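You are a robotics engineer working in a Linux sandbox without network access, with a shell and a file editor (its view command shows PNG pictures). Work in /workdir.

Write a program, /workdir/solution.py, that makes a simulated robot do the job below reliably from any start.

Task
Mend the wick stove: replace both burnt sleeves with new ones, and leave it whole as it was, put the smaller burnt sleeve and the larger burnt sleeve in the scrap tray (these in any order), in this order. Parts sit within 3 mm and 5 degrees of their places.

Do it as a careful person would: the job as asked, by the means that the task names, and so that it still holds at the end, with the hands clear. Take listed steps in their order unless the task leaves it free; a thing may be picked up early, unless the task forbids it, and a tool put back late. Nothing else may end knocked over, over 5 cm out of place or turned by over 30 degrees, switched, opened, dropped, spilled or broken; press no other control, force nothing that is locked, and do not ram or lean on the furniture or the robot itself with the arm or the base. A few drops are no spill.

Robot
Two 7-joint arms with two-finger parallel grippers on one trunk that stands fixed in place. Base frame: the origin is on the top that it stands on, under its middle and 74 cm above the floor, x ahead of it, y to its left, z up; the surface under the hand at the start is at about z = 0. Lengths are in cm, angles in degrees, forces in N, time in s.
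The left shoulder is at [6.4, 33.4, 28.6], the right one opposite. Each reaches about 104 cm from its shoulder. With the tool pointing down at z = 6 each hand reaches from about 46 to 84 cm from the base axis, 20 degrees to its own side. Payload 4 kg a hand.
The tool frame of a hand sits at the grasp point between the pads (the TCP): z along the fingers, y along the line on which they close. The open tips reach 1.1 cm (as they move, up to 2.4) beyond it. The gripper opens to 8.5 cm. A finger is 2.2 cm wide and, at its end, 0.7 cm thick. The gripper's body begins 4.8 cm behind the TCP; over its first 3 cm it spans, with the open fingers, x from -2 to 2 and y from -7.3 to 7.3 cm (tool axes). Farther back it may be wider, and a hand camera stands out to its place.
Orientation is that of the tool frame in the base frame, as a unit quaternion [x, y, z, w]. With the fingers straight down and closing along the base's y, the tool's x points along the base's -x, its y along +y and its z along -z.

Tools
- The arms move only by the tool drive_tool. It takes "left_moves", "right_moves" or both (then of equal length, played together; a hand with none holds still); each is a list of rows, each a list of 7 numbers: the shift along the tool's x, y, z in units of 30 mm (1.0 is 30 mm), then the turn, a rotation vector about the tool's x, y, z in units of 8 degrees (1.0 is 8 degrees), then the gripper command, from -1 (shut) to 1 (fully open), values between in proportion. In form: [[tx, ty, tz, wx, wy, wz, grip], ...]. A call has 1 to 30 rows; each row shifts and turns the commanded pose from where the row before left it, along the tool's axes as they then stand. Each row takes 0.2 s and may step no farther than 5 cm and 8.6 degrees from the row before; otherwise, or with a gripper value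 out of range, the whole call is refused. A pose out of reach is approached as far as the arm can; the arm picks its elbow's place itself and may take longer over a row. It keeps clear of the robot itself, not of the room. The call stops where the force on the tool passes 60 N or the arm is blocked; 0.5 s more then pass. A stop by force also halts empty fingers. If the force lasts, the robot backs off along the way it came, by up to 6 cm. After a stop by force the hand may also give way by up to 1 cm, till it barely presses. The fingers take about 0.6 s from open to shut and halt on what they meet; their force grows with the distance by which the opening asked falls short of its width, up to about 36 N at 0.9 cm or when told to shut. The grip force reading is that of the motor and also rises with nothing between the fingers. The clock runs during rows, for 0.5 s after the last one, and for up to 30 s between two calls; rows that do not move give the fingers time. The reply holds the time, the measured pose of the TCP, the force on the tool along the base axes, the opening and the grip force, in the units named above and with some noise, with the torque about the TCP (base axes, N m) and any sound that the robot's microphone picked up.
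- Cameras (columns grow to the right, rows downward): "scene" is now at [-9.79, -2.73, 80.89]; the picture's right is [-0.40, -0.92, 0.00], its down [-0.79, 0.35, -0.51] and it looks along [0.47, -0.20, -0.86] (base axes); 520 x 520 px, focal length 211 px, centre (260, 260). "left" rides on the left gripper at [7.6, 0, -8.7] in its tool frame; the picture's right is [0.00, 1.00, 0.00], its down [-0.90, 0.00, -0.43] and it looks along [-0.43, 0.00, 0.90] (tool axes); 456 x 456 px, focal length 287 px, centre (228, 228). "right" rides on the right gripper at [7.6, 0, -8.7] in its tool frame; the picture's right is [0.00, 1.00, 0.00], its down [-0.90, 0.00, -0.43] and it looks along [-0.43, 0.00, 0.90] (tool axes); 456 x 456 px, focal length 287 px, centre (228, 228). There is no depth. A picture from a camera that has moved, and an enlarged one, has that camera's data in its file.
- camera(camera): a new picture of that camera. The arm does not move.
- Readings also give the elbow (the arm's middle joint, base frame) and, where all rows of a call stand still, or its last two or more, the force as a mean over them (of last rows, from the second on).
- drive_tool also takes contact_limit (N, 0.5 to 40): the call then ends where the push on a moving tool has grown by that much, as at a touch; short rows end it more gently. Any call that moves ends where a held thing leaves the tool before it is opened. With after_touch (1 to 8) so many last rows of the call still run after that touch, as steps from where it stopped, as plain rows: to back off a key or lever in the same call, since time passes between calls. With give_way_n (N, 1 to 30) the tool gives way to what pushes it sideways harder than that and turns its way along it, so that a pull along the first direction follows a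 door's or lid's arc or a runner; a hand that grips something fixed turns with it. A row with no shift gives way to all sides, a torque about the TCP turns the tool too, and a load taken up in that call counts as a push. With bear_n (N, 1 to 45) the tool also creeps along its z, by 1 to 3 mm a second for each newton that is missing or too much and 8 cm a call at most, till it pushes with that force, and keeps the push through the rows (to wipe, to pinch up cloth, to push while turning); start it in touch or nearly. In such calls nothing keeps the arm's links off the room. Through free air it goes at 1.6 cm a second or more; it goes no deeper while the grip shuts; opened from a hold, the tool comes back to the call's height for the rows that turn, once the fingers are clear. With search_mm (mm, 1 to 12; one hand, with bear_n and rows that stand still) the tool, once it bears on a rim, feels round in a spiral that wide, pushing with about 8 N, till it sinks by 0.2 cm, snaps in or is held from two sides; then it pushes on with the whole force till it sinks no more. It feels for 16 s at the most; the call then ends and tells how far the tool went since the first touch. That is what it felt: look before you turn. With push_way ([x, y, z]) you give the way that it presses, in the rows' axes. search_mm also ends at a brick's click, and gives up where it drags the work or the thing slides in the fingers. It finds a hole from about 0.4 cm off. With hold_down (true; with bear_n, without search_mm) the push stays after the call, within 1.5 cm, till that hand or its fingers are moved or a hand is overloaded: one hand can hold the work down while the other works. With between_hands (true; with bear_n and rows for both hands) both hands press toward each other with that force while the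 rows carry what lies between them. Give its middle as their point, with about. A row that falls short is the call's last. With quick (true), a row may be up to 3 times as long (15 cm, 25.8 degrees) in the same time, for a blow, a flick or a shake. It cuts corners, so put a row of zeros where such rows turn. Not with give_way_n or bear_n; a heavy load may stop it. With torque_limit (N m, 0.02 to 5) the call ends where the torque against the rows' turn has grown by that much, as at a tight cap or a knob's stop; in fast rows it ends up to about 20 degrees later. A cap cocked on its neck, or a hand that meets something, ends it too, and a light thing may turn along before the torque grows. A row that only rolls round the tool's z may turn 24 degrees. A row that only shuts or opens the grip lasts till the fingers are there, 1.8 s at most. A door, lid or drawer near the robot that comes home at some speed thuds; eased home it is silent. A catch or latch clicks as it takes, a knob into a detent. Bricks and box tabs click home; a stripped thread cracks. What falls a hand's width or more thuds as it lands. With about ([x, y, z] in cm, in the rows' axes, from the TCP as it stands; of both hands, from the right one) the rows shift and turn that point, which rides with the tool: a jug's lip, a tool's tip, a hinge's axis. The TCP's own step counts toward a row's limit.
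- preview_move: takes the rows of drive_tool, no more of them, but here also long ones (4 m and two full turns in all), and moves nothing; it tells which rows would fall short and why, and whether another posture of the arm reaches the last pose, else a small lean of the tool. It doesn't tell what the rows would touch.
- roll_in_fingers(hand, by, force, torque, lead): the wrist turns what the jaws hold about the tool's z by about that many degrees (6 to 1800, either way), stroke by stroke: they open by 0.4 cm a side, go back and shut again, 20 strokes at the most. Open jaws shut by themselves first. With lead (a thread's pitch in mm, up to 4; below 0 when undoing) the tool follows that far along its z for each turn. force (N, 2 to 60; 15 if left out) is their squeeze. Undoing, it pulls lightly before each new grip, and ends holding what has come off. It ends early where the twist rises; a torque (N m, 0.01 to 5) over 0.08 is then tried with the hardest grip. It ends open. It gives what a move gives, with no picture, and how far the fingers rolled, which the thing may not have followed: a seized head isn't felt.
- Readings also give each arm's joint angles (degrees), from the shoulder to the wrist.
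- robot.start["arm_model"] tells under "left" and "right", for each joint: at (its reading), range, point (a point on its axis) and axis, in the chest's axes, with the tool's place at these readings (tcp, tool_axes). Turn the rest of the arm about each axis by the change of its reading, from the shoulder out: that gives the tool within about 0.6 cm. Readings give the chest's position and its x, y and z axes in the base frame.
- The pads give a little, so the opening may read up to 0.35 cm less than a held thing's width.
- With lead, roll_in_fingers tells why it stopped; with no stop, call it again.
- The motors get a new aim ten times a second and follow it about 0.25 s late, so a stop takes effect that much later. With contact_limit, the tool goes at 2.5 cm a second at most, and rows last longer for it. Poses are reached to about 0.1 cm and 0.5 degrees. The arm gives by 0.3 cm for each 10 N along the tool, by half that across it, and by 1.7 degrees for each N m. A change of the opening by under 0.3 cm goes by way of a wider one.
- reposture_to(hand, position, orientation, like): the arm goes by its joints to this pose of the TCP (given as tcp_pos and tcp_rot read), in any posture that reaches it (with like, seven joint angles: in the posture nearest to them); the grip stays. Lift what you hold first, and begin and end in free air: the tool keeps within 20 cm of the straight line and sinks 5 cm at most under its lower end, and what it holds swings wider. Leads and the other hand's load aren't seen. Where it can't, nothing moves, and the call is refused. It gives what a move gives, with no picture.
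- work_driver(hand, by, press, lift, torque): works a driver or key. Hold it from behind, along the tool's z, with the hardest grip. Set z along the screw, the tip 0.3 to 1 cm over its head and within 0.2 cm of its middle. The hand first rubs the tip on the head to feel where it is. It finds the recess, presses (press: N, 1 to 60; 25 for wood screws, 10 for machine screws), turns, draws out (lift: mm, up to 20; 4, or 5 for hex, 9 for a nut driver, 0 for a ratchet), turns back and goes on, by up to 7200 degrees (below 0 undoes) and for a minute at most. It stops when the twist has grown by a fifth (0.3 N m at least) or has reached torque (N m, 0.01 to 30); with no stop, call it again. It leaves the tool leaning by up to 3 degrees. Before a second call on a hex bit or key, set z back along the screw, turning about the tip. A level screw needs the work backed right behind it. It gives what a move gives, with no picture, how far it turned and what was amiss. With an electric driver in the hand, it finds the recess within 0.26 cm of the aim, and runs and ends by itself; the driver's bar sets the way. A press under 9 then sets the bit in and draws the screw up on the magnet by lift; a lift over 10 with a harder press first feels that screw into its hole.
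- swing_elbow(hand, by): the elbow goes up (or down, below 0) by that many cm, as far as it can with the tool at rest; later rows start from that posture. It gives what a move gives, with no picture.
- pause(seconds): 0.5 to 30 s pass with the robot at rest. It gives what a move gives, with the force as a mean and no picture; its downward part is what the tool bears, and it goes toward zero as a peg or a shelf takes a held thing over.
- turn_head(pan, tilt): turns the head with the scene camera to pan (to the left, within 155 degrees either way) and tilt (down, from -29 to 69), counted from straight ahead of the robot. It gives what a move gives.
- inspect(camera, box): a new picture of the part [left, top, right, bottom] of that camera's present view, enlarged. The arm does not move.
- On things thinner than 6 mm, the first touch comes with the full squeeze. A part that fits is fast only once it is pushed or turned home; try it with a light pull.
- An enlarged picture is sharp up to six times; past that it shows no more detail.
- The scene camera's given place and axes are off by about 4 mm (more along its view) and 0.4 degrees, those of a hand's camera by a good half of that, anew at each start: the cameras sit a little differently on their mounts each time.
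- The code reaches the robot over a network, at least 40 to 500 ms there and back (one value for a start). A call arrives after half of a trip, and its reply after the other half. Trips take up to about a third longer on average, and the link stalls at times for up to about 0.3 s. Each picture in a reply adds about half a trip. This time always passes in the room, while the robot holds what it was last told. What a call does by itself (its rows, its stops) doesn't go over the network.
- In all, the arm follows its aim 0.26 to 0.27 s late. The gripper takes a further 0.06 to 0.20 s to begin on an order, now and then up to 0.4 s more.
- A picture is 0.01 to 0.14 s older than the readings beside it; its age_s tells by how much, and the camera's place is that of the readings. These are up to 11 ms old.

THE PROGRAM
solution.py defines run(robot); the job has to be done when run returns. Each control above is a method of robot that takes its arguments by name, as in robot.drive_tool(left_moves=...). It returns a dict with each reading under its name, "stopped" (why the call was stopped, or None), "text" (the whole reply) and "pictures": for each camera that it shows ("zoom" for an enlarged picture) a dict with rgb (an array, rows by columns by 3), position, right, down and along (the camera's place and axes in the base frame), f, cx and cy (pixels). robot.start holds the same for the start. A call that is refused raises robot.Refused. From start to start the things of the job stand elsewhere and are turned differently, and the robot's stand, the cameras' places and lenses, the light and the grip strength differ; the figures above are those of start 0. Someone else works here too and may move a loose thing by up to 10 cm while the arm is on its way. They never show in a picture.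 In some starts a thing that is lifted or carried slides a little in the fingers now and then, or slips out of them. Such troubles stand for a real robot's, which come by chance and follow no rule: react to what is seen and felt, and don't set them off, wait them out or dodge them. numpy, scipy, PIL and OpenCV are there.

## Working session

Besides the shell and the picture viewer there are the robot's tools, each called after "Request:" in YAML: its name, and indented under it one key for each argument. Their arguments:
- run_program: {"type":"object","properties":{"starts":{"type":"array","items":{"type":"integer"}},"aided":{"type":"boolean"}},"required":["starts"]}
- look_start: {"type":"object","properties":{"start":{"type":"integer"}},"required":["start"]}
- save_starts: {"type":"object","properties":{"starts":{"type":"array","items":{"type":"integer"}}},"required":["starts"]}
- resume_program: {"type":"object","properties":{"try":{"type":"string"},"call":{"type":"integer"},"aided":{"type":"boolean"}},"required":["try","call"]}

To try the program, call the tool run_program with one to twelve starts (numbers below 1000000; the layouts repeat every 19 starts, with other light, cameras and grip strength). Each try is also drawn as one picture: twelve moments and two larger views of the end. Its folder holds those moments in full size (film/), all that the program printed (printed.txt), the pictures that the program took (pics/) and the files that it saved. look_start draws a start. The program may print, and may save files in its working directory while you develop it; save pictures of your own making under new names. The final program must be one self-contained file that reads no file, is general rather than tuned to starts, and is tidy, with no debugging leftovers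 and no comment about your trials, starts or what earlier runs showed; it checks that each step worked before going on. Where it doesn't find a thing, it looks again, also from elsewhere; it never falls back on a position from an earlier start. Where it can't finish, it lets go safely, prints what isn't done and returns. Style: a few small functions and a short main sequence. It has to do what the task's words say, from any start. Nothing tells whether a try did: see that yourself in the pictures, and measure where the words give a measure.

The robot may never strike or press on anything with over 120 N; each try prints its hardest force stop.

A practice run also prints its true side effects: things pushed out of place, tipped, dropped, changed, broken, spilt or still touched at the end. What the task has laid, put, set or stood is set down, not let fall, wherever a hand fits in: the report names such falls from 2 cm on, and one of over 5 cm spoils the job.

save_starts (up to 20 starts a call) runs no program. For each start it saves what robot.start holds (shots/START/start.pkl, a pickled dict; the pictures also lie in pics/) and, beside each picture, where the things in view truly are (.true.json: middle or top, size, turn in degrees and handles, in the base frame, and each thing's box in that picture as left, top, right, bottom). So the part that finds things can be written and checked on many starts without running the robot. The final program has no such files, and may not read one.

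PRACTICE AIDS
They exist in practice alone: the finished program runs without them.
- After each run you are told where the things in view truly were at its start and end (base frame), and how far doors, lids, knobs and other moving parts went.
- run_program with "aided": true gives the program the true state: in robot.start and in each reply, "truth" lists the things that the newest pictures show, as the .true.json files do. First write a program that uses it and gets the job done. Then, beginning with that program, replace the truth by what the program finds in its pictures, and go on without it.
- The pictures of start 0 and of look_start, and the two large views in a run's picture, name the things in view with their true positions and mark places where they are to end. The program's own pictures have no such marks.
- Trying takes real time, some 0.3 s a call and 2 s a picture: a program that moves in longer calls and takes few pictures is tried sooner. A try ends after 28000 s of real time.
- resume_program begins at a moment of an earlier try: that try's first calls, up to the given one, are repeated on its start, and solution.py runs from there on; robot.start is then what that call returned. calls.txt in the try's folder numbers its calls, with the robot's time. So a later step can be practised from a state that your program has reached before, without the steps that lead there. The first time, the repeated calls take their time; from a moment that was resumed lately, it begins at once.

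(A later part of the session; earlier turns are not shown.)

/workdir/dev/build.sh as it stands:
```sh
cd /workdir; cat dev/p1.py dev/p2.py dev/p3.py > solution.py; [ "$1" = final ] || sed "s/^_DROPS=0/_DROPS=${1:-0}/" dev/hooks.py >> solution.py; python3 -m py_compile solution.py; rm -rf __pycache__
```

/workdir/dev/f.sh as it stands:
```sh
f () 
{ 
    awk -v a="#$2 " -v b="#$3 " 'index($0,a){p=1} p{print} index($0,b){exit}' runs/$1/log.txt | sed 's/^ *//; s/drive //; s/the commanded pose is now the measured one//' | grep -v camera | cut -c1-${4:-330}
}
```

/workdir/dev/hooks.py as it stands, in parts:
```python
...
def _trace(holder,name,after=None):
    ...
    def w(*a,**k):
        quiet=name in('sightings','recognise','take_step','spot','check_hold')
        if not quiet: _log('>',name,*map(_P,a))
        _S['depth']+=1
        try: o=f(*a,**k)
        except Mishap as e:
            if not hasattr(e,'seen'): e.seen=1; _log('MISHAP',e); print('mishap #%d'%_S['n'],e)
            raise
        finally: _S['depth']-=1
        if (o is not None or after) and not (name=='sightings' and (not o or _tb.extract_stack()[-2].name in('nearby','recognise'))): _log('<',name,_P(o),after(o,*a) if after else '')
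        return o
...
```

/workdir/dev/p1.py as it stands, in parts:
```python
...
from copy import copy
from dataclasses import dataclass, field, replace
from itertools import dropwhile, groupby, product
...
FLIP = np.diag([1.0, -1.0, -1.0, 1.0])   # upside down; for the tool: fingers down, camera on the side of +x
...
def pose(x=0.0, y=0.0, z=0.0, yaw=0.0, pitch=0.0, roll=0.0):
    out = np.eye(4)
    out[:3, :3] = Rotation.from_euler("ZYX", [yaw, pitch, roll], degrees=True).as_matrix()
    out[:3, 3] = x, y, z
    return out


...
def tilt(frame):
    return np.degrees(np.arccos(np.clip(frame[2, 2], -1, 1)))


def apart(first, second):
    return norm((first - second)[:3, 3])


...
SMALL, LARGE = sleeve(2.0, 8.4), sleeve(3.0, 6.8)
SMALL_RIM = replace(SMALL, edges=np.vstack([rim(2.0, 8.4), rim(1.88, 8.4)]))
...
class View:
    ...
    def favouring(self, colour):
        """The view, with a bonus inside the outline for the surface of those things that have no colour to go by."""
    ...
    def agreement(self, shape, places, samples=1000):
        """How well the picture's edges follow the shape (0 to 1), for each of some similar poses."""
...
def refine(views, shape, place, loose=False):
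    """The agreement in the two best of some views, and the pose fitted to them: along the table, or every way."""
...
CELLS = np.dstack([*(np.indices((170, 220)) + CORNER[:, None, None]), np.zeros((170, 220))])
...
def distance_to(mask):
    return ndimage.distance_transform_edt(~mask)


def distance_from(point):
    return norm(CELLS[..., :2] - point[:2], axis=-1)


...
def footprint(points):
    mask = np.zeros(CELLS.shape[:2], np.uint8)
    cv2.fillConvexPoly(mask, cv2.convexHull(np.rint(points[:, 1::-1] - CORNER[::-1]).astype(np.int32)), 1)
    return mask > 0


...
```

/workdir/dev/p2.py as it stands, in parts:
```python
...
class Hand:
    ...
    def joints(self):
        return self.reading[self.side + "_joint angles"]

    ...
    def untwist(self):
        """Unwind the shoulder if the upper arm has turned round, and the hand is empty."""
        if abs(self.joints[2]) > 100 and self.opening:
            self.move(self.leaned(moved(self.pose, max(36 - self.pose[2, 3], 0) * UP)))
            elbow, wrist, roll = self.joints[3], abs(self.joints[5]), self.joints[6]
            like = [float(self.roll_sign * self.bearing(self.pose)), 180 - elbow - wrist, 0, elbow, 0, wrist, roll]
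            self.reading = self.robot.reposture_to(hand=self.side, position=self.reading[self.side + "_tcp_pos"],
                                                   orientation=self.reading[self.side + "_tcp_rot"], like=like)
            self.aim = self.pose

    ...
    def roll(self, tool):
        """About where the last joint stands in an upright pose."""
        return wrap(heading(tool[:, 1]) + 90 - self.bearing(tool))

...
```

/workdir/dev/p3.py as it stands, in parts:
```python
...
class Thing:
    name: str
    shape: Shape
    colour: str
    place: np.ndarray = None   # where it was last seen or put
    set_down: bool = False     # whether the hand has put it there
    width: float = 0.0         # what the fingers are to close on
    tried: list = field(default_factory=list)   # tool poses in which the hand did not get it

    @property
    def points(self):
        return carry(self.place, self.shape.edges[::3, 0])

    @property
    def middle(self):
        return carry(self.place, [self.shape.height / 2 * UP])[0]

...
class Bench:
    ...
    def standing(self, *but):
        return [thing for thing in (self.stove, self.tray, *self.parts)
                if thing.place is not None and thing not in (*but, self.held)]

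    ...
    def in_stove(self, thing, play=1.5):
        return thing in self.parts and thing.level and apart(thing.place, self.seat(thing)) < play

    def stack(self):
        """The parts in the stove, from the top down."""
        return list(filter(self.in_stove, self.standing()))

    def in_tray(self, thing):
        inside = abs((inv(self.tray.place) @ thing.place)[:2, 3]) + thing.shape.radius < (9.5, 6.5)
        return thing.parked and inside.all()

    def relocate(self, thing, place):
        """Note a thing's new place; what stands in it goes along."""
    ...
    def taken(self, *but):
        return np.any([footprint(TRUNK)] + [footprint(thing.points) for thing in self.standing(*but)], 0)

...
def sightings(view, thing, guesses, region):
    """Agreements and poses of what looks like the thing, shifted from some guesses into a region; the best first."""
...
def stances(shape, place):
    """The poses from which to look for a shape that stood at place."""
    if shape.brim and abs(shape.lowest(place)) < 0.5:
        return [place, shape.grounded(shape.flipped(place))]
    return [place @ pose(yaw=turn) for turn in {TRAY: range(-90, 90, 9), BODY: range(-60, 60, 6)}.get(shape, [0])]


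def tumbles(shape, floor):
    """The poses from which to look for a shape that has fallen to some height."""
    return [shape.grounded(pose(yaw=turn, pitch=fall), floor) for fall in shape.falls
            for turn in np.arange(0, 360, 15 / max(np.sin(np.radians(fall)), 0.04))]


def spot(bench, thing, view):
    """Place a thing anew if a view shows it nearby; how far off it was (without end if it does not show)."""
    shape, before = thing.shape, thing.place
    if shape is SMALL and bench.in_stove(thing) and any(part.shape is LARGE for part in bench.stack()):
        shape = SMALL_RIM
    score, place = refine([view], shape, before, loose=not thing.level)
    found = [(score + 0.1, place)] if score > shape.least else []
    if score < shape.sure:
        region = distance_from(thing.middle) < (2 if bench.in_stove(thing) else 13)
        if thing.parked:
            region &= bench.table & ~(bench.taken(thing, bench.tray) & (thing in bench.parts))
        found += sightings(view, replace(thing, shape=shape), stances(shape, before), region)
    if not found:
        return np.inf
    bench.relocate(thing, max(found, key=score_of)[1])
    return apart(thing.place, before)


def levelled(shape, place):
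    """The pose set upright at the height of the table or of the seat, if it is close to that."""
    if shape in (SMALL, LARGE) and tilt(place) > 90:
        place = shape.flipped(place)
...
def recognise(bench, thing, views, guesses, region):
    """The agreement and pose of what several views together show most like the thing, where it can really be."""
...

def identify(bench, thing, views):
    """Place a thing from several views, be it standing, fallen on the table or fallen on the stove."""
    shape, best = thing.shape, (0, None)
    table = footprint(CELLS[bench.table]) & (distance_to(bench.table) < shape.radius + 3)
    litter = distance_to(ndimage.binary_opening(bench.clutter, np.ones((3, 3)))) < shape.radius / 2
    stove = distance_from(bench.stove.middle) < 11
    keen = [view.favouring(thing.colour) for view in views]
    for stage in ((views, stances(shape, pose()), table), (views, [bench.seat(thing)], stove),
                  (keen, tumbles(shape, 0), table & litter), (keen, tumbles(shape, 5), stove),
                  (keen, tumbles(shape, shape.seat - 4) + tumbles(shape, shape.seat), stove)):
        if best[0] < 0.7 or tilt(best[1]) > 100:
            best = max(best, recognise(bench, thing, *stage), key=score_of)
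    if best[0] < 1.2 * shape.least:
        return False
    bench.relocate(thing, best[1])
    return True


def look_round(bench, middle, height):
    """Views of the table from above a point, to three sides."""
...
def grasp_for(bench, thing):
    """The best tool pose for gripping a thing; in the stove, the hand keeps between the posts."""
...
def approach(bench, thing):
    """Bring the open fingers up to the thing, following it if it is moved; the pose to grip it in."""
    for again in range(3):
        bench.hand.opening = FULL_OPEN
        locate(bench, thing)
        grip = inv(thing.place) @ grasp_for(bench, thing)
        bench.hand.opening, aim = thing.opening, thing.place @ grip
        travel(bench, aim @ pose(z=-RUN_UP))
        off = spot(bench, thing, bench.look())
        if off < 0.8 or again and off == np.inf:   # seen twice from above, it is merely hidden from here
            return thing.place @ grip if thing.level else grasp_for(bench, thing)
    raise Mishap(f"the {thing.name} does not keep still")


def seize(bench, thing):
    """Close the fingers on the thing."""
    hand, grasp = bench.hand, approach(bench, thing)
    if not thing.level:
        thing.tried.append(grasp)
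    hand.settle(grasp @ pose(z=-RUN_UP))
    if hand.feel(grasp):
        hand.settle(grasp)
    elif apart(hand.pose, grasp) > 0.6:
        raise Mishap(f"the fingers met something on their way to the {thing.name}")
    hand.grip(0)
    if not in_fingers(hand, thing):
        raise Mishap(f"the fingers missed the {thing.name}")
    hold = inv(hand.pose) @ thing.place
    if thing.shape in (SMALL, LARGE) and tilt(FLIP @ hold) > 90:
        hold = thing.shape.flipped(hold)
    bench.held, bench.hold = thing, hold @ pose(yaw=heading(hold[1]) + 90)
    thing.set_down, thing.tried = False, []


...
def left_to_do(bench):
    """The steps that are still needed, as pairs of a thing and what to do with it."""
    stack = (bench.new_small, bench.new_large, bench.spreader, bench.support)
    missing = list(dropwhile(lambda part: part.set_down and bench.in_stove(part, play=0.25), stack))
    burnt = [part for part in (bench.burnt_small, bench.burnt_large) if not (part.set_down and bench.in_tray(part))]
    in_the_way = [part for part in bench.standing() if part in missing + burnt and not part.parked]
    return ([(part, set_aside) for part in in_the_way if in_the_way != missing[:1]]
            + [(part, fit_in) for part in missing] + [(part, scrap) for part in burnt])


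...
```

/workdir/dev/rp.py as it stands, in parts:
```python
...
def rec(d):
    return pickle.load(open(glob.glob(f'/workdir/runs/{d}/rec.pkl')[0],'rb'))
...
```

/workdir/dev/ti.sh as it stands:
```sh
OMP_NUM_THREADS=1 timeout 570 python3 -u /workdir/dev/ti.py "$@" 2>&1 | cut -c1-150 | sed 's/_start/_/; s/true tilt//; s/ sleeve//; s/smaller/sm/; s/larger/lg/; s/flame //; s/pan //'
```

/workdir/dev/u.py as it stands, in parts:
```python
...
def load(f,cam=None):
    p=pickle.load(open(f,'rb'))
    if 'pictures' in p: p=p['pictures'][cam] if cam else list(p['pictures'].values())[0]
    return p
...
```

Request:
run_program:
  starts: [0,1,10,12,18,3]
  aided: true

```text
start 0: the program ran to its end; ended at 868 s after 361 calls; force stops 0; side effects: stove inner old was dropped, not set down; burnt sleeve was let fall 13 cm into its place; picture: runs/016_start0/film.png
truly, at the start (base frame, cm): new sleeve middle [63.6, -35.0, 3.4], turned 158.0 degrees; new sleeve middle [38.3, -52.7, 4.2], turned 116.0 degrees; flame spreader middle [12.0, -10.6, 17.6], turned -45.0 degrees; pan support middle [12.7, -9.9, 20.6], turned -45.0 degrees; burnt sleeve middle [12.0, -10.6, 11.9], turned -45.0 degrees; stove scrap top [32.9, -24.7, 0.4], turned -177.0 degrees; leaflet middle [49.2, -6.3, 13.3], turned -48.0 degrees; scrap tray middle [32.9, -24.7, 1.3], turned -177.0 degrees; wick stove body middle [11.9, -10.7, 10.4], turned -45.0 degrees
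truly, at the end (base frame, cm): new sleeve middle [12.0, -10.6, 11.9], turned -140.0 degrees; new sleeve middle [12.0, -10.7, 12.7], turned -169.0 degrees; flame spreader middle [12.0, -10.6, 17.6], turned -37.0 degrees; pan support middle [12.7, -9.8, 20.6], turned -45.0 degrees; burnt sleeve middle [27.4, -17.9, 4.6], turned -51.0 degrees; burnt sleeve middle [35.4, -22.0, 3.8], turned 68.0 degrees; stove scrap top [31.4, -21.2, 0.4], turned 166.0 degrees; scrap tray middle [31.4, -21.2, 1.3], turned 166.0 degrees; leaflet middle [49.3, -6.3, 13.3], turned -48.0 degrees; wick stove body middle [11.9, -10.7, 10.4], turned -45.0 degrees
TEST DROP #54 flame spreader 2
mishap #54 the arm was stopped on its way
found #63 flame spreader [ 34. -13.   1.] 0 err [ 0.    0.1  -0.05] tilt 144
TEST DROP #83 larger burnt sleeve 7
mishap #83 the arm was stopped on its way
found #92 larger burnt sleeve [ 40. -14.   3.] 79 err [ 0.03 -0.07 -0.28] tilt 100
slid #111 larger burnt sleeve <-0.93 0.20 0.58|-1.0 -3.7 2.2>
TEST DROP #133 smaller burnt sleeve 9
mishap #133 the arm was stopped on its way
found #142 smaller burnt sleeve [ 29. -18.   4.] 0 err [ 0.02  0.08 -0.4 ] tilt 0
moved #146 scrap tray 3.6
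moved #194 flame spreader 2.9
moved #198 flame spreader inf
moved #203 flame spreader 2.2
moved #206 flame spreader 2.2
mishap #211 the flame spreader does not keep still
moved #236 flame spreader 2.6
TEST DROP #272 pan support 7
mishap #272 the arm was stopped on its way
found #281 pan support [14.  8.  1.] 2 err [-3.94 -7.5  -0.33] tilt 0
moved #330 larger burnt sleeve 5.9

start 1: the program ran to its end; ended at 857 s after 358 calls; force stops 0; side effects: none; picture: runs/016_start1/film.png
truly, at the start (base frame, cm): new sleeve middle [36.2, -56.5, 3.4], turned 1.0 degrees; new sleeve middle [36.8, -21.2, 4.2], turned 97.0 degrees; flame spreader middle [12.0, -10.6, 17.6], turned -45.0 degrees; pan support middle [12.7, -9.9, 20.6], turned -45.0 degrees; burnt sleeve middle [12.0, -10.6, 11.9], turned -45.0 degrees; stove scrap top [60.4, -45.5, 0.4], turned 100.0 degrees
truly, at the end (base frame, cm): new sleeve middle [12.0, -10.6, 11.9], turned 26.0 degrees; new sleeve middle [12.0, -10.6, 12.7], turned 129.0 degrees; flame spreader middle [12.0, -10.6, 17.6], turned -13.0 degrees; pan support middle [12.8, -9.9, 20.6], turned -45.0 degrees; burnt sleeve middle [57.6, -41.0, 4.6], turned -52.0 degrees; burnt sleeve middle [61.0, -49.2, 3.8], turned -143.0 degrees; stove scrap top [60.4, -45.5, 0.4], turned 100.0 degrees; scrap tray middle [60.4, -45.5, 1.3], turned 100.0 degrees; leaflet middle [64.1, -16.7, 13.3], turned -43.0 degrees; lamp oil bottle middle [92.3, -35.0, 10.3], turned -23.0 degrees
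slid #53 flame spreader <-0.16 -0.05 -0.63|0.0 -2.7 0.4>
TEST DROP #72 larger burnt sleeve 6
mishap #72 the arm was stopped on its way
found #81 larger burnt sleeve [ 19. -29.   3.] 88 err [ 0.13 -0.11  0.08] tilt 90
TEST DROP #141 smaller new sleeve 9
mishap #141 the arm was stopped on its way
found #150 smaller new sleeve [ 29. -20.   4.] 0 err [-0.09  0.05  0.  ] tilt 0
mishap #194 the larger new sleeve does not come to rest where it should
slid #198 larger new sleeve <-0.02 -0.03 -0.61|-0.3 0.2 0.2>
TEST DROP #236 pan support 7
mishap #236 the arm was stopped on its way
found #245 pan support [20.  7.  1.] 0 err [-0.7  -0.78  0.  ] tilt 0
TEST DROP #284 smaller burnt sleeve 5
mishap #284 the arm was stopped on its way
found #294 smaller burnt sleeve [ 44. -36.   4.] 0 err [ 0.04 -0.04  0.  ] tilt 0

start 10: the program ran to its end; ended at 1010 s after 415 calls; force stops 0; side effects: none; picture: runs/016_start10/film.png
truly, at the start (base frame, cm): new sleeve middle [48.7, -51.1, 3.4], turned 95.0 degrees; new sleeve middle [34.3, -40.0, 4.2], turned -123.0 degrees; flame spreader middle [12.0, -10.6, 17.6], turned -45.0 degrees; pan support middle [12.7, -9.9, 20.6], turned -45.0 degrees; burnt sleeve middle [12.0, -10.6, 11.9], turned -45.0 degrees; stove scrap top [43.3, -22.9, 0.4], turned 137.0 degrees
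truly, at the end (base frame, cm): new sleeve middle [12.0, -10.6, 11.9], turned 136.0 degrees; new sleeve middle [12.0, -10.6, 12.7], turned -125.0 degrees; flame spreader middle [12.0, -10.6, 17.6], turned -29.0 degrees; pan support middle [12.3, -11.5, 20.6], turned -165.0 degrees; burnt sleeve middle [38.5, -20.8, 4.6], turned -47.0 degrees; burnt sleeve middle [45.6, -26.2, 3.8], turned -165.0 degrees; stove scrap top [43.3, -22.9, 0.4], turned 137.0 degrees; scrap tray middle [43.3, -22.9, 1.3], turned 137.0 degrees; leaflet middle [60.1, -13.0, 13.3], turned -42.0 degrees; wick stove body middle [11.9, -10.7, 10.4], turned -45.0 degrees
TEST DROP #27 pan support 2
mishap #27 the arm was stopped on its way
found #37 pan support [18.  7.  1.] 179 err [ 0.81 -0.47  0.21] tilt 180
slid #67 pan support <0.21 0.02 -0.12|0.1 5.6 -0.4>
moved #74 pan support 8.5
moved #101 pan support 12.8
TEST DROP #166 smaller new sleeve 8
mishap #166 the arm was stopped on its way
found #175 smaller new sleeve [ 31. -26.   4.] 0 err [-0.01  0.08  0.  ] tilt 0
moved #198 larger new sleeve 4.0
TEST DROP #208 larger new sleeve 2
mishap #208 the arm was stopped on its way
found #217 larger new sleeve [ 45. -52.   3.] 0 err [0.01 0.15 0.  ] tilt 0
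mishap #233 the arm was stopped on its way
found #242 larger new sleeve [ 38. -42.   3.] 0 err [0.01 0.12 0.  ] tilt 0
TEST DROP #296 pan support 8
mishap #296 the arm was stopped on its way
found #305 pan support [ 55. -46.   1.] 0 err [-0.67  0.76 -0.  ] tilt 0
mishap #321 the arm was stopped on its way
found #330 pan support [ 55. -46.   1.] 0 err [-0.71  0.68 -0.  ] tilt 0
slid #364 smaller burnt sleeve <0.07 -0.01 -0.86|-0.4 0.2 -0.5>
moved #378 larger burnt sleeve 8.4
slid #393 larger burnt sleeve <-0.01 -0.06 -1.29|-1.2 0.1 -0.2>

start 12: the program ran to its end; ended at 751 s after 335 calls; force stops 0; side effects: none; picture: runs/016_start12/film.png
truly, at the start (base frame, cm): new sleeve middle [38.8, -25.3, 3.4], turned 55.0 degrees; new sleeve middle [52.0, -33.3, 4.2], turned -71.0 degrees; flame spreader middle [12.0, -10.6, 17.6], turned -45.0 degrees; pan support middle [12.7, -9.9, 20.6], turned -45.0 degrees; burnt sleeve middle [12.0, -10.6, 11.9], turned -45.0 degrees; stove scrap top [30.1, -41.3, 0.4], turned 54.0 degrees; scrap tray middle [30.1, -41.3, 1.3], turned 54.0 degrees
truly, at the end (base frame, cm): new sleeve middle [12.0, -10.7, 11.9], turned 53.0 degrees; new sleeve middle [12.0, -10.7, 12.7], turned -57.0 degrees; flame spreader middle [12.0, -10.6, 17.6], turned -44.0 degrees; pan support middle [12.7, -9.8, 20.6], turned -45.0 degrees; burnt sleeve middle [34.6, -38.3, 4.6], turned -17.0 degrees; burnt sleeve middle [28.4, -45.0, 3.8], turned -53.0 degrees; stove scrap top [30.1, -41.3, 0.4], turned 54.0 degrees; scrap tray middle [30.1, -41.3, 1.3], turned 54.0 degrees; leaflet middle [60.9, -12.7, 13.3], turned -52.0 degrees
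TEST DROP #85 smaller burnt sleeve 10
mishap #85 the arm was stopped on its way
found #94 smaller burnt sleeve [26. -7.  4.] 0 err [-0.1   0.09  0.  ] tilt 0
TEST DROP #150 flame spreader 3
mishap #150 the arm was stopped on its way
found #159 flame spreader [ 34. -10.   1.] 0 err [-0.05 -0.05 -0.05] tilt 0
TEST DROP #213 smaller burnt sleeve 4
mishap #213 the arm was stopped on its way
found #222 smaller burnt sleeve [ 31. -16.   2.] 86 err [-0.1   0.05  0.12] tilt 90
TEST DROP #265 smaller burnt sleeve 7
mishap #265 the arm was stopped on its way
found #274 smaller burnt sleeve [ 55. -39.   4.] 0 err [-0.01  0.06  0.  ] tilt 0

start 18: the program ran to its end; ended at 595 s after 203 calls; force stops 0; side effects: none; picture: runs/016_start18/film.png
truly, at the start (base frame, cm): new sleeve middle [10.0, 2.3, 3.4], turned -135.0 degrees; new sleeve middle [17.1, -3.8, 4.2], turned -17.0 degrees; flame spreader middle [38.9, 37.5, 17.6], turned -135.0 degrees; pan support middle [39.6, 36.8, 20.6], turned -135.0 degrees; burnt sleeve middle [38.9, 37.5, 12.7], turned -135.0 degrees; burnt sleeve middle [38.9, 37.5, 11.9], turned -135.0 degrees; stove scrap top [24.3, 16.1, 0.4], turned -159.0 degrees; leaflet middle [41.0, -2.7, 13.3], turned -138.0 degrees; wick stove body middle [38.7, 37.6, 10.4], turned -135.0 degrees; scrap tray middle [24.3, 16.1, 1.3], turned -159.0 degrees
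truly, at the end (base frame, cm): new sleeve middle [10.0, 2.3, 3.4], turned -135.0 degrees; new sleeve middle [17.1, -3.8, 4.2], turned -17.0 degrees; flame spreader middle [49.9, 58.0, 1.4], turned -17.0 degrees; pan support middle [59.6, 27.4, 1.0], turned -135.0 degrees; burnt sleeve middle [38.9, 37.4, 12.7], turned -135.0 degrees; burnt sleeve middle [38.8, 37.4, 11.9], turned -135.0 degrees; stove scrap top [24.3, 16.1, 0.4], turned -159.0 degrees; wick stove body middle [38.8, 37.6, 10.4], turned -135.0 degrees
TEST DROP #47 flame spreader 2
mishap #47 the arm was stopped on its way
found #56 flame spreader [64. 45.  1.] 177 err [ 0.07 -0.17 -0.1 ] tilt 180
mishap #76 the fingers met something on their way to the flame spreader
found #86 flame spreader [65. 44.  1.] 176 err [ 0.12 -0.21 -0.16] tilt 180
mishap #104 the fingers met something on their way to the flame spreader
found #115 flame spreader [65. 45.  1.] 177 err [ 0.11 -0.18 -0.18] tilt 180
mishap #133 the fingers met something on their way to the flame spreader
found #145 flame spreader [65. 44.  1.] 176 err [ 0.13 -0.21 -0.27] tilt 180
slid #166 flame spreader <-0.71 0.00 -0.42|-0.6 4.9 1.5>
mishap #186 the flame spreader does not come to rest where it should
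Cannot go on: the flame spreader does not come to rest where it should
mishap #198 the flame spreader does not come to rest where it should
Not done: set aside the flame spreader
Not done: set aside the larger burnt sleeve
Not done: set aside the smaller burnt sleeve
Not done: fit in the smaller new sleeve
Not done: fit in the larger new sleeve
Not done: fit in the flame spreader
Not done: fit in the pan support
Not done: scrap the smaller burnt sleeve
Not done: scrap the larger burnt sleeve

start 3: the program ran to its end; ended at 865 s after 368 calls; force stops 0; side effects: none; picture: runs/016_start3/film.png
truly, at the start (base frame, cm): new sleeve middle [27.1, -21.6, 3.4], turned 91.0 degrees; new sleeve middle [40.1, -56.6, 4.2], turned 51.0 degrees; flame spreader middle [12.0, -10.6, 17.6], turned -45.0 degrees; pan support middle [12.7, -9.9, 20.6], turned -45.0 degrees; burnt sleeve middle [12.0, -10.6, 12.7], turned -45.0 degrees; burnt sleeve middle [12.0, -10.6, 11.9], turned -45.0 degrees; stove scrap top [36.2, -35.6, 0.4], turned -150.0 degrees; scrap tray middle [36.2, -35.6, 1.3], turned -150.0 degrees
truly, at the end (base frame, cm): new sleeve middle [12.3, -10.7, 11.9], turned 169.0 degrees; new sleeve middle [12.4, -10.7, 12.7], turned 75.0 degrees; flame spreader middle [12.4, -10.7, 17.6], turned -50.0 degrees; pan support middle [13.0, -10.0, 20.6], turned -48.0 degrees; burnt sleeve middle [39.4, -31.2, 4.6], turned -37.0 degrees; burnt sleeve middle [32.9, -37.6, 3.8], turned -52.0 degrees; stove scrap top [36.2, -35.6, 0.4], turned -150.0 degrees; scrap tray middle [36.2, -35.6, 1.3], turned -150.0 degrees; leaflet middle [62.6, -18.5, 13.3], turned -54.0 degrees
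TEST DROP #36 pan support 5
mishap #36 the arm was stopped on its way
found #47 pan support [14.  2.  3.] 20 err [-0.78 -0.64 -0.04] tilt 21
slid #91 flame spreader <-0.08 0.07 -0.71|-0.2 -0.7 -1.7>
TEST DROP #174 larger new sleeve 2
mishap #174 the arm was stopped on its way
found #183 larger new sleeve [ 27. -21.   3.] 0 err [0.04 0.11 0.  ] tilt 0
TEST DROP #243 pan support 4
mishap #243 the arm was stopped on its way
found #252 pan support [29. 10.  1.] 0 err [-1.03 -0.16  0.  ] tilt 0
TEST DROP #272 pan support 10
mishap #272 the arm was stopped on its way
found #281 pan support [21.  6.  1.] 0 err [-0.93 -0.27  0.  ] tilt 0
```

```bash
cd /workdir && . dev/f.sh && f 016_start18 62 77 170; echo ...; f 016_start18 152 187 170; echo; f 016_start0 56 68 170 | grep -v "^#\|travel"; f 016_start0 192 212 150 | grep -v "^#\|travel"
```

```text
< spot 0.11 <38.99 37.24 8.50|134.8 0.0 0.0> 0.63 err [ 0.09 -0.16  0.  ] tilt 0
> travel  <24.31 16.23 21.00|-69.2 0.0 180.0>
#63 t 211.0 <24.20 16.42 21.10|-69.2 0.1 0.1> F 0 0 0 gap 8.53 J 24 0 -18 127 0 54 27 
< sightings [[0.82 <24.61 16.02 -0.00|20.6 0.0 0.0>] [0.57 <26.20 16.61 -0.00|20.6 0.0 0.0>]] scrap tray tint [0.65 0.06] err [ 0.31 -0.08 -0.  ] tilt 0
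< spot 0.37 <24.61 16.02 -0.00|20.6 0.0 0.0> 0.82 err [ 0.31 -0.08 -0.  ] tilt 0
> pick  flame spreader
> travel  <64.12 45.02 12.64|130.4 0.0 180.0>
#65 t 222.9 <62.94 43.37 12.40|122.9 0.2 0.3> F 1 0 -1 gap 8.53 J 5 48 30 73 -24 66 -96 
#66 t 224.3 <64.15 44.84 12.42|130.1 0.0 0.1> F 1 0 0 gap 8.53 J 4 50 32 69 -26 68 -101 
#67 swing t 226.2 <64.24 44.87 12.43|130.6 0.1 0.2> F 1 0 0 gap 8.53 J -8 48 8 68 -7 65 -114  !! left hand out of reach, approached as far as the arm can: row 1
< spot 0.18 <64.52 44.47 2.48|175.3 1.9 -179.9> 0.76 err [ 0.16 -0.24 -0.27] tilt 180
> travel  <67.08 41.30 6.76|-48.6 38.6 -178.4>
#69 t 234.7 <67.00 41.46 11.83|-49.9 0.0 0.1> F 0 0 0 gap 7.85 J -22 55 -33 61 29 71 41 
#70 swing t 236.4 <67.00 41.44 11.85|-49.9 0.0 0.1> F 1 0 1 gap 7.85 J -16 52 -18 62 15 68 49  !! left hand out of reach, approached as far as the arm can: row 1
#71 t 239.0 <67.10 41.35 6.91|-49.2 21.9 0.9> F 0 0 0 gap 7.85 J -2 67 -7 42 23 87 43 
#72 t 240.8 <67.16 41.22 6.80|-44.3 34.1 9.0> F 1 1 0 gap 7.85 J 6 73 -1 33 29 96 38 
< spot 0.15 <64.44 44.58 2.55|175.4 -2.9 177.2> 0.69 err [-0.02 -0.05 -0.2 ] tilt 180
#74 t 244.1 <66.73 41.93 6.75|-28.6 33.3 8.3> F 0 0 0 gap 7.85 J 2 86 -1 3 25 116 35  !! left hand out of reach, approached as far as the arm can: row 3 (row 3: joint 4, 
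#75 t 245.1 <66.71 41.93 6.74|-28.6 33.3 8.3> F 0 -1 1 gap 7.85 J 2 86 -1 3 25 116 35 3.5 !! left hand out of reach, approached as far as the arm can: row 1 (row 1: joint
#76 t 246.2 <66.71 41.93 6.75|-28.6 33.3 8.3> F 0 -1 0 gap 7.85 J 2 86 -1 3 25 116 35 3.5 !! left hand out of reach, approached as far as the arm can: row 1 (row 1: joint
MISHAP the fingers met something on their way to the flame spreader
> draw_back 
#77 t 247.4 <66.71 41.93 6.75|-28.6 33.3 8.3> F 0 1 0 gap 7.85 J 2 86 -1 3 25 116 35 
...
#152 t 472.5 <24.38 15.72 21.02|20.6 0.1 0.1> F 0 1 0 gap 8.51 J 27 0 -16 126 0 54 -64 
< spot 0.06 <24.40 15.68 -0.00|20.7 0.0 0.0> 0.82 err [ 0.1  -0.42 -0.  ] tilt 0
> pick  flame spreader
> travel  <64.77 43.97 12.48|-60.1 0.0 180.0>
#154 t 480.7 <64.57 44.05 12.61|-59.7 0.0 0.0> F 0 0 0 gap 8.51 J -18 49 -16 67 13 66 62 
< spot 0.41 <64.51 44.52 2.88|89.7 0.5 -179.3> 0.93 err [ 0.1  -0.19  0.13] tilt 180
> travel  <66.64 40.93 7.06|-61.0 39.9 178.9>
#156 t 484.3 <66.45 40.83 12.16|-60.3 0.0 0.0> F 0 0 0 gap 7.85 J -15 51 -16 63 13 67 60 
#157 t 486.7 <66.52 40.93 7.07|-60.4 22.6 -0.4> F 0 0 0 gap 7.85 J 0 63 -5 49 23 82 51 
#158 t 488.5 <66.77 40.99 6.94|-60.0 39.4 0.7> F 0 1 1 gap 7.85 J 8 75 2 31 29 98 51 
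< spot 0.24 <64.48 44.60 2.65|89.6 -1.9 -178.5> 0.67 err [ 0.04 -0.05 -0.1 ] tilt 180
#160 t 495.7 <61.56 47.34 6.94|134.3 37.3 -0.7> F 1 1 0 gap 7.85 J -55 55 -36 94 165 -30 92 
#161 t 496.9 <61.64 47.43 6.96|134.5 37.8 -0.4> F 0 1 -1 gap 7.85 J -54 55 -35 93 162 -30 94 
#162 t 500.1 <63.96 45.03 2.69|134.5 37.8 -0.4> F 0 -1 0 gap 7.85 J -47 58 -29 92 151 -27 103 3.5
#163 t 502.3 <63.98 45.08 2.74|134.5 37.8 -0.4> F 0 0 2 gap 5.77 J -47 58 -29 92 151 -27 103 
#165 t 504.6 <63.89 45.20 4.18|134.5 37.8 -0.4> F 1 0 -1 gap 5.77 J -47 56 -28 92 151 -29 102 10
< check_hold None flame spreader <-1.24 0.00 -0.87|178.3 35.3 178.2> 0.52 err [ 0.69 -0.73  0.1 ] tilt 179
> set_aside  flame spreader
> travel  <53.60 59.81 6.79|32.2 -72.0 176.4>
#167 t 518.1 <64.04 42.99 13.90|-130.0 27.9 -0.3> F 0 0 -1 gap 5.77 J 37 51 63 96 139 -38 -15 
#168 swing t 520.3 <64.06 43.01 13.93|-130.0 27.9 -0.3> F 0 0 0 gap 5.77 J 27 42 41 96 169 -31 -40  !! left hand out of reach, approached as far as the arm can: row 1
#169 t 526.7 <65.93 45.05 14.16|35.4 10.4 -0.1> F 0 0 0 gap 5.77 J 7 79 103 46 90 -117 -175  !! left hand out of reach, approached as far as the arm can: row 23 (row 23: 
#170 swing t 528.0 <65.93 45.05 14.24|35.4 10.4 -0.1> F 0 0 -1 gap 5.77 J 8 77 98 46 95 -115 -175  !! left hand out of reach, approached as far as the arm can: row 1
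#171 t 531.9 <53.54 59.84 11.88|28.9 -0.1 -0.0> F 0 0 -1 gap 5.72 J 7 71 91 82 109 -93 -133 
#172 swing t 535.2 <53.57 59.83 11.91|28.9 -0.1 -0.0> F 0 0 -1 gap 5.72 J -19 43 19 81 165 -58 -168  !! left hand out of reach, approached as far as the arm can: row 1
#173 t 537.5 <53.65 59.95 11.58|28.8 -22.0 -0.2> F 1 0 0 gap 5.72 J -14 34 24 107 142 -23 -145 
#174 swing t 539.3 <53.67 59.96 11.56|28.8 -21.9 -0.3> F 0 0 -1 gap 5.72 J -22 33 11 107 160 -20 -161  !! left hand out of reach, approached as far as the arm can: row 1
#175 t 541.5 <53.67 59.78 11.58|30.2 -50.3 -1.3> F 1 0 0 gap 5.72 J -50 41 -27 132 164 42 -156 
#176 swing t 542.8 <53.66 59.75 11.55|30.1 -50.2 -1.2> F 0 0 -1 gap 5.72 J -45 39 -20 132 168 41 -162  !! left hand out of reach, approached as far as the arm can: row 1
#177 t 545.2 <53.57 60.01 6.85|30.9 -64.7 -2.5> F 0 -1 -2 gap 5.72 J -74 88 -62 137 175 85 -111  !! left hand out of reach, approached as far as the arm can: row 5 (row 5
#178 swing t 546.3 <53.60 59.97 6.86|30.8 -64.7 -2.2> F 0 0 -1 gap 5.72 J -74 88 -62 137 175 85 -111  !! left hand out of reach, approached as far as the arm can: row 1
< check_hold None flame spreader <-1.05 -0.20 -0.89|178.4 34.2 179.1> 0.50 err [ 0.18 -0.11 -0.76] tilt 80
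#180 t 550.2 <53.62 59.97 6.92|31.2 -65.3 -2.7> F 0 1 -1 gap 5.72 J -77 95 -67 137 176 86 -102  !! left hand out of reach, approached as far as the arm can: row 1 (row 1:
< check_hold None flame spreader <-0.82 -0.21 -0.67|178.5 36.6 178.8> 0.56 err [ 0.12 -0.16 -0.32] tilt 79
#182 t 554.0 <53.62 59.95 6.88|30.9 -65.2 -2.4> F 1 0 -1 gap 5.72 J -77 95 -67 137 176 86 -102  !! left hand out of reach, approached as far as the arm can: row 1 (row 1:
< check_hold None flame spreader <-0.71 -0.19 -0.57|178.7 37.0 178.7> 0.55 err [ 0.06 -0.17 -0.21] tilt 79
#184 t 558.2 <53.59 59.98 6.86|30.9 -65.2 -2.4> F 0 0 -1 gap 5.72 J -80 107 -78 137 175 88 -86  !! left hand out of reach, approached as far as the arm can: row 1 (row 1:
> lower  <54.00 60.00 2.55|30.0 72.7 0.0> 1.00
#185 t 559.2 <53.62 59.98 6.91|31.1 -65.2 -2.6> F 0 0 0 gap 5.72 J -80 108 -79 137 175 88 -84 3.5 !! left hand out of reach, approached as far as the arm can: row 1 (row 
#186 t 560.3 <53.66 60.10 6.84|30.9 -65.2 -2.4> F -1 1 0 gap 5.72 J -80 108 -79 136 175 88 -84 3.5 !! left hand out of reach, approached as far as the arm can: row 1 (row
MISHAP the flame spreader does not come to rest where it should
> draw_back 
#187 t 561.5 <53.68 60.08 6.81|30.9 -65.2 -2.4> F 0 0 -1 gap 5.72 J -80 108 -79 136 175 88 -84 

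< draw_back flame spreader 
> take_stock  flame spreader
> search  flame spreader
< sightings [[0.71 <33.98 -12.93 0.00|0.0 0.0 0.0>] [0.70 <34.04 -13.39 1.48|-0.1 -2.4 -179.9>]] flame spreader tint [0.27 0.92] err [ 0.08  0.07 -0.05] tilt 144
< sightings [[0.62 <33.93 -12.88 0.00|0.0 0.0 0.0>] [0.57 <33.89 -12.56 2.80|-0.0 0.9 -176.8>]] flame spreader tint [0.3  1.09] err [ 0.03  0.12 -0.05] tilt 144
< sightings [[0.64 <33.81 -12.86 0.00|0.0 0.0 0.0>] [0.60 <33.35 -12.69 2.84|0.1 -2.6 -178.0>]] flame spreader tint [0.3  1.03] err [-0.09  0.14 -0.05] tilt 144
< recognise [0.73 <33.90 -12.90 0.00|0.0 0.0 0.0>] flame spreader err [ 0.    0.1  -0.05] tilt 144
< search None None
< spot 0.03 <11.96 -10.62 0.00|104.8 0.0 0.0> 0.60 
< sightings [[0.63 <11.89 -10.60 8.50|104.8 0.0 0.0>]] larger burnt sleeve tint [0.61 0.41] err [-0.01  0.    0.  ] tilt 0
< spot 0.07 <11.90 -10.60 8.50|104.8 0.0 0.0> 0.63 err [-0.  0.  0.] tilt 0
< spot 0.02 <11.97 -10.61 0.00|104.9 0.0 0.0> 0.51 
< spot 0.01 <11.96 -10.61 8.50|104.9 0.0 0.0> 0.69 err [-51.64  24.39   8.5 ] tilt 0
< spot 0.01 <11.93 -10.64 8.50|104.9 0.0 0.0> 0.70 err [-26.37  42.06   8.5 ] tilt 0
> pick  flame spreader
< sightings [[0.46 <33.96 -11.28 2.38|-0.1 2.5 177.6>]] flame spreader tint [0.28 1.07] err [ 0.4   0.66 -0.37] tilt 144
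< spot 2.88 <33.96 -11.28 2.38|-0.1 2.5 177.6> 0.46 err [ 0.4   0.66 -0.37] tilt 144
< sightings [[0.66 <33.75 -11.25 1.33|-0.3 15.2 163.7>] [0.52 <33.26 -11.99 -0.04|-0.2 2.1 -1.3>]] flame spreader tint [0.28 1.07] err [-0.09  0.37 -1
< spot 1.07 <33.75 -11.25 1.33|-0.3 15.2 163.7> 0.66 err [-0.09  0.37 -1.32] tilt 144
< spot inf <33.75 -11.25 1.33|-0.3 15.2 163.7> 0.18 err [-0.09  0.37 -1.32] tilt 144
< spot 0.24 <33.98 -11.25 1.42|-3.0 22.1 158.1> 0.66 err [-0.02  0.27 -1.14] tilt 144
< sightings [[0.53 <34.24 -9.12 1.24|-3.7 23.7 155.3>]] flame spreader tint [0.25 1.02] err [ 0.22  2.35 -1.29] tilt 144
< spot 2.15 <34.24 -9.12 1.24|-3.7 23.7 155.3> 0.53 err [ 0.22  2.35 -1.29] tilt 144
< sightings [[0.70 <33.98 -11.33 1.53|-3.0 22.6 156.0>]] flame spreader tint [0.28 1.07] err [-0.02  0.14 -1.  ] tilt 144
< spot 2.25 <33.98 -11.33 1.53|-3.0 22.6 156.0> 0.70 err [-0.02  0.14 -1.  ] tilt 144
< spot 0.29 <33.96 -11.35 1.83|-3.8 23.4 156.7> 0.66 err [-0.07  0.15 -0.71] tilt 144
< sightings [[0.47 <33.98 -10.47 2.02|-3.7 23.9 154.4>]] flame spreader tint [0.26 1.07] err [-0.05  0.98 -0.49] tilt 144
< spot 0.90 <33.98 -10.47 2.02|-3.7 23.9 154.4> 0.47 err [-0.05  0.98 -0.49] tilt 144
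MISHAP the flame spreader does not keep still
> draw_back 
```

```bash
cd /workdir && python3 dev/rp.py 016_start18 70 160 166 184 016_start0 194 198 142 146
```

```text
(no output)
```

View /tmp/a.png

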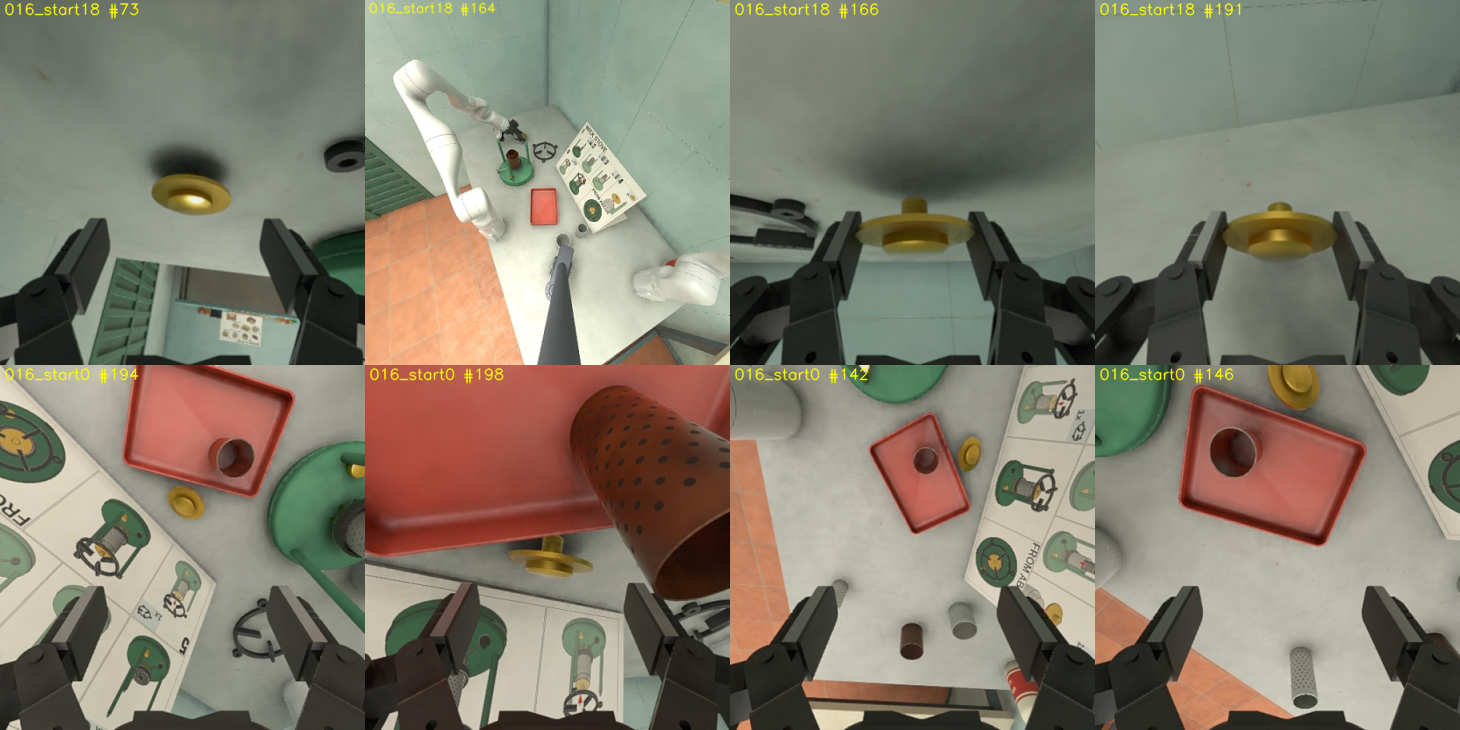

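```bash
cd /workdir && cat > dev/tr.py <<'E'
"""truth history of a thing: tr.py run name"""
import sys,pickle,numpy as np
R=pickle.load(open(f'/workdir/runs/{sys.argv[1]}/rec.pkl','rb')); last={}
for n,r in enumerate(R):
    if r[0] not in('camera','start'): continue
    for t in r[2].get('truth') or []:
        if sys.argv[2] in t['name'] and 'centre' in t:
            k=(t['name'],min(t['size'])); v=np.r_[t['centre'],t['tilt']/10,t['yaw']/20]
            if k not in last or abs(v-last[k]).max()>.4: print('#%d'%n,*k,t['centre'],t['yaw'],t['tilt']); last[k]=v
E
python3 dev/tr.py 016_start0 tray; . dev/f.sh; f 016_start0 100 112 150; grep -n "> pick\|> set_aside\|> scrap\|> fit_in" runs/016_start0/log.txt | sed 's/  */ /g' | tr '\n' ';'; python3 dev/rp.py 016_start0 100 104 110 111
```

```text
#0 scrap tray 2.6 [32.9, -24.7, 1.3] -177.0 0
#109 scrap tray 2.6 [31.5, -21.1, 1.3] 166.0 0
< spot 0.24 <36.60 -12.78 2.53|-23.6 80.1 -1.0> 0.72 err [-0.11  0.04 -0.48] tilt 100
> travel  <40.76 -17.84 8.99|-13.7 5.7 -150.5>
#101 t 299.4 <40.79 -17.78 25.78|-17.0 -0.0 -0.1> F 1 0 1 gap 8.05 J 23 13 0 101 0 66 -41 
#102 t 301.8 <40.76 -17.83 25.08|-14.5 5.0 24.7> F 1 0 0 gap 8.05 J 4 10 1 112 -30 58 -2 
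#103 t 304.2 <40.76 -17.85 8.90|-13.9 5.8 29.4> F 0 0 0 gap 8.05 J -4 31 -4 126 -56 34 35 
< spot 0.39 <36.63 -12.80 2.92|-31.8 79.8 -9.4> 0.78 err [-0.07  0.03 -0.09] tilt 100
#105 t 307.0 <40.01 -17.42 9.57|-17.6 -1.2 27.9> F 1 1 0 gap 8.05 J -4 26 -10 134 -70 22 44 
#106 t 309.8 <40.58 -15.52 5.71|-17.5 -1.2 27.9> F 0 0 0 gap 8.05 J -4 35 -15 134 -92 16 66 3.5 TOUCH
#107 t 311.1 <40.73 -15.23 5.09|-17.5 -1.2 27.9> F 0 0 -1 gap 8.05 J -3 36 -14 134 -96 16 70 3.5 TOUCH
#108 t 316.9 <40.84 -15.19 5.53|-17.4 -1.8 27.8> F 1 -1 13 gap 6.12 J -3 35 -15 134 -96 16 69 
#110 t 319.0 <40.81 -15.24 6.86|-17.5 -1.4 27.8> F 0 0 0 gap 6.01 J -3 32 -15 133 -86 16 58 10
< check_hold None larger burnt sleeve <-5.55 0.14 -2.39|8.5 76.5 10.1> 0.77 err [-0.07 -0.03  0.  ] tilt 102
> set_aside  larger burnt sleeve
> travel  <60.01 -48.65 10.96|-9.6 -76.6 172.4>
#112 t 327.2 <40.76 -15.26 36.38|-17.6 -1.3 27.9> F 1 0 0 gap 6.01 J 13 -1 5 104 -27 66 -16 
52: > pick pan support;72: > set_aside pan support;86: > pick flame spreader;102: > set_aside flame spreader;146: > pick larger burnt sleeve;165: > set_aside larger burnt sleeve;216: > pick larger burnt sleeve;235: > set_aside larger burnt sleeve;252: > pick smaller burnt sleeve;267: > set_aside smaller burnt sleeve;310: > pick smaller new sleeve;326: > fit_in smaller new sleeve;342: > pick larger new sleeve;362: > fit_in larger new sleeve;378: > pick flame spreader;423: > pick flame spreader;443: > set_aside flame spreader;464: > pick flame spreader;481: > fit_in flame spreader;497: > pick pan support;515: > fit_in pan support;562: > pick pan support;578: > fit_in pan support;594: > pick smaller burnt sleeve;610: > scrap smaller burnt sleeve;625: > pick larger burnt sleeve;649: > scrap larger burnt sleeve;
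```

View /tmp/a.png

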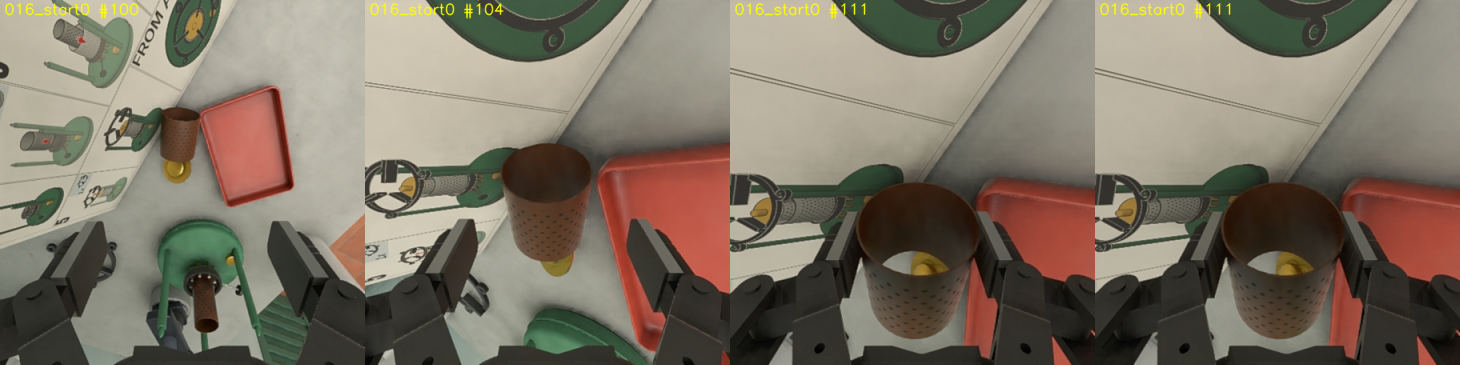

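```bash
cd /workdir && cat > /tmp/e.py <<'E'
import sys; sys.path.insert(0,'/workdir/dev'); from ed import *
sub('p3','''    tried: list = field(default_factory=list)   # tool poses in which the hand did not get it
''','''    views: tuple = ()          # the last views of it, once it has fallen
    tried: tuple = ()          # tool poses in which the hand did not get it
''')
sub('p1','dataclass, field, replace','dataclass, replace')
sub('p3','thing.tried.append(grasp)','thing.tried += (grasp,)')
sub('p3','thing.set_down, thing.tried = False, []','thing.set_down, thing.views, thing.tried = False, (), ()')
fn('p3','spot','''def spot(bench, thing, view):
    """Place a thing anew if a view shows it nearby; how far off it was (without end if it does not show)."""
    shape, before = thing.shape, thing.place
    if shape is SMALL and bench.in_stove(thing) and any(part.shape is LARGE for part in bench.stack()):
        shape = SMALL_RIM
    views = (view, *thing.views)[:1 if thing.level else 4]
    place = refine(views, shape, before, loose=not thing.level)[1]
    score = view.agreement(shape, place[None])[0]
    found = [(score + 0.1, place)] if score > shape.least else []
    if score < shape.sure:
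        region = distance_from(thing.middle) < (2 if bench.in_stove(thing) else 13)
        if thing.parked:
            region &= bench.table & ~(bench.taken(thing, bench.tray) & (thing in bench.parts))
        found += sightings(view, replace(thing, shape=shape), stances(shape, before), region)
    if not found:
        return np.inf
    best = max(found, key=score_of)[1]
    thing.views = views if best is place else (view,)
    bench.relocate(thing, best)
    return apart(thing.place, before)
''')
fn('p3','identify','''def identify(bench, thing, views):
    """Place a thing from several views, be it standing, fallen on the table or fallen on the stove."""
    shape, keen = thing.shape, [view.favouring(thing.colour) for view in views]
    table = footprint(CELLS[bench.table]) & (distance_to(bench.table) < shape.radius + 3)
    litter = distance_to(ndimage.binary_opening(bench.clutter, np.ones((3, 3)))) < shape.radius / 2
    stove, seat = distance_from(bench.stove.middle) < 11, shape.seat
    found = [recognise(bench, thing, views, stances(shape, pose()), table),
             recognise(bench, thing, views, [bench.seat(thing)], stove),
             recognise(bench, thing, keen, tumbles(shape, 0), table & litter)]
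    for guesses in (tumbles(shape, 5), tumbles(shape, seat - 4) + tumbles(shape, seat)):
        if max(map(score_of, found)) < 0.7:
            found.append(recognise(bench, thing, keen, guesses, stove))
    score, place = max(found, key=score_of)
    if score < 1.2 * shape.least:
        return False
    thing.views = tuple(views)
    bench.relocate(thing, place)
    return True
''')
sub('p3','''        if off < 0.8 or again and off == np.inf:   # seen twice from above, it is merely hidden from here
            return thing.place @ grip if thing.level else grasp_for(bench, thing)
''','''        hidden = again and off == np.inf   # from here only, as it has shown from above once more
        if hidden or off < 0.8 and tilt(inv(aim) @ thing.place @ grip) < 15:
            return thing.place @ grip
''')
sub('p2','''        """Unwind the shoulder if the upper arm has turned round, and the hand is empty."""
        if abs(self.joints[2]) > 100 and self.opening:''','''        """Unwind the upper arm or the forearm if it has turned round, and the hand is empty."""
        if max(abs(self.joints[2]), abs(self.joints[4])) > 100 and self.opening and tilt(self.pose @ FLIP) < 30:''')
sub('p2','''            elbow, wrist, roll = self.joints[3], abs(self.joints[5]), self.joints[6]
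''','''            elbow, wrist, roll = self.joints[3], abs(self.joints[5]), float(self.roll_sign * self.roll(self.pose))
''')
sub('p3','''    in_the_way = [part for part in bench.standing() if part in missing + burnt and not part.parked]
''','''    in_the_way = [part for part in bench.standing()
                  if part in missing + burnt and (not part.parked or missing and bench.in_tray(part))]
''')
sub('p3','''        inside = abs((inv(self.tray.place) @ thing.place)[:2, 3]) + thing.shape.radius < (9.5, 6.5)
        return thing.parked and inside.all()''','''        return (thing.parked and self.tray.place is not None
                and all(abs((inv(self.tray.place) @ thing.place)[:2, 3]) + thing.shape.radius < (9.5, 6.5)))''')
E
python3 /tmp/e.py; sed -i "s/if not hasattr(e,'seen'): e.seen=1; _log('MISHAP',e); print('mishap #%d'%_S\['n'\],e)/if not hasattr(e,'seen'): e.seen=1; _log('MISHAP',e); _S['bench'].hand and _S['bench'].hand.reading.get('stopped')=='test' or print('mishap #%d'%_S['n'],e)/" dev/hooks.py; sh dev/build.sh 4
```

```text
(no output)
```

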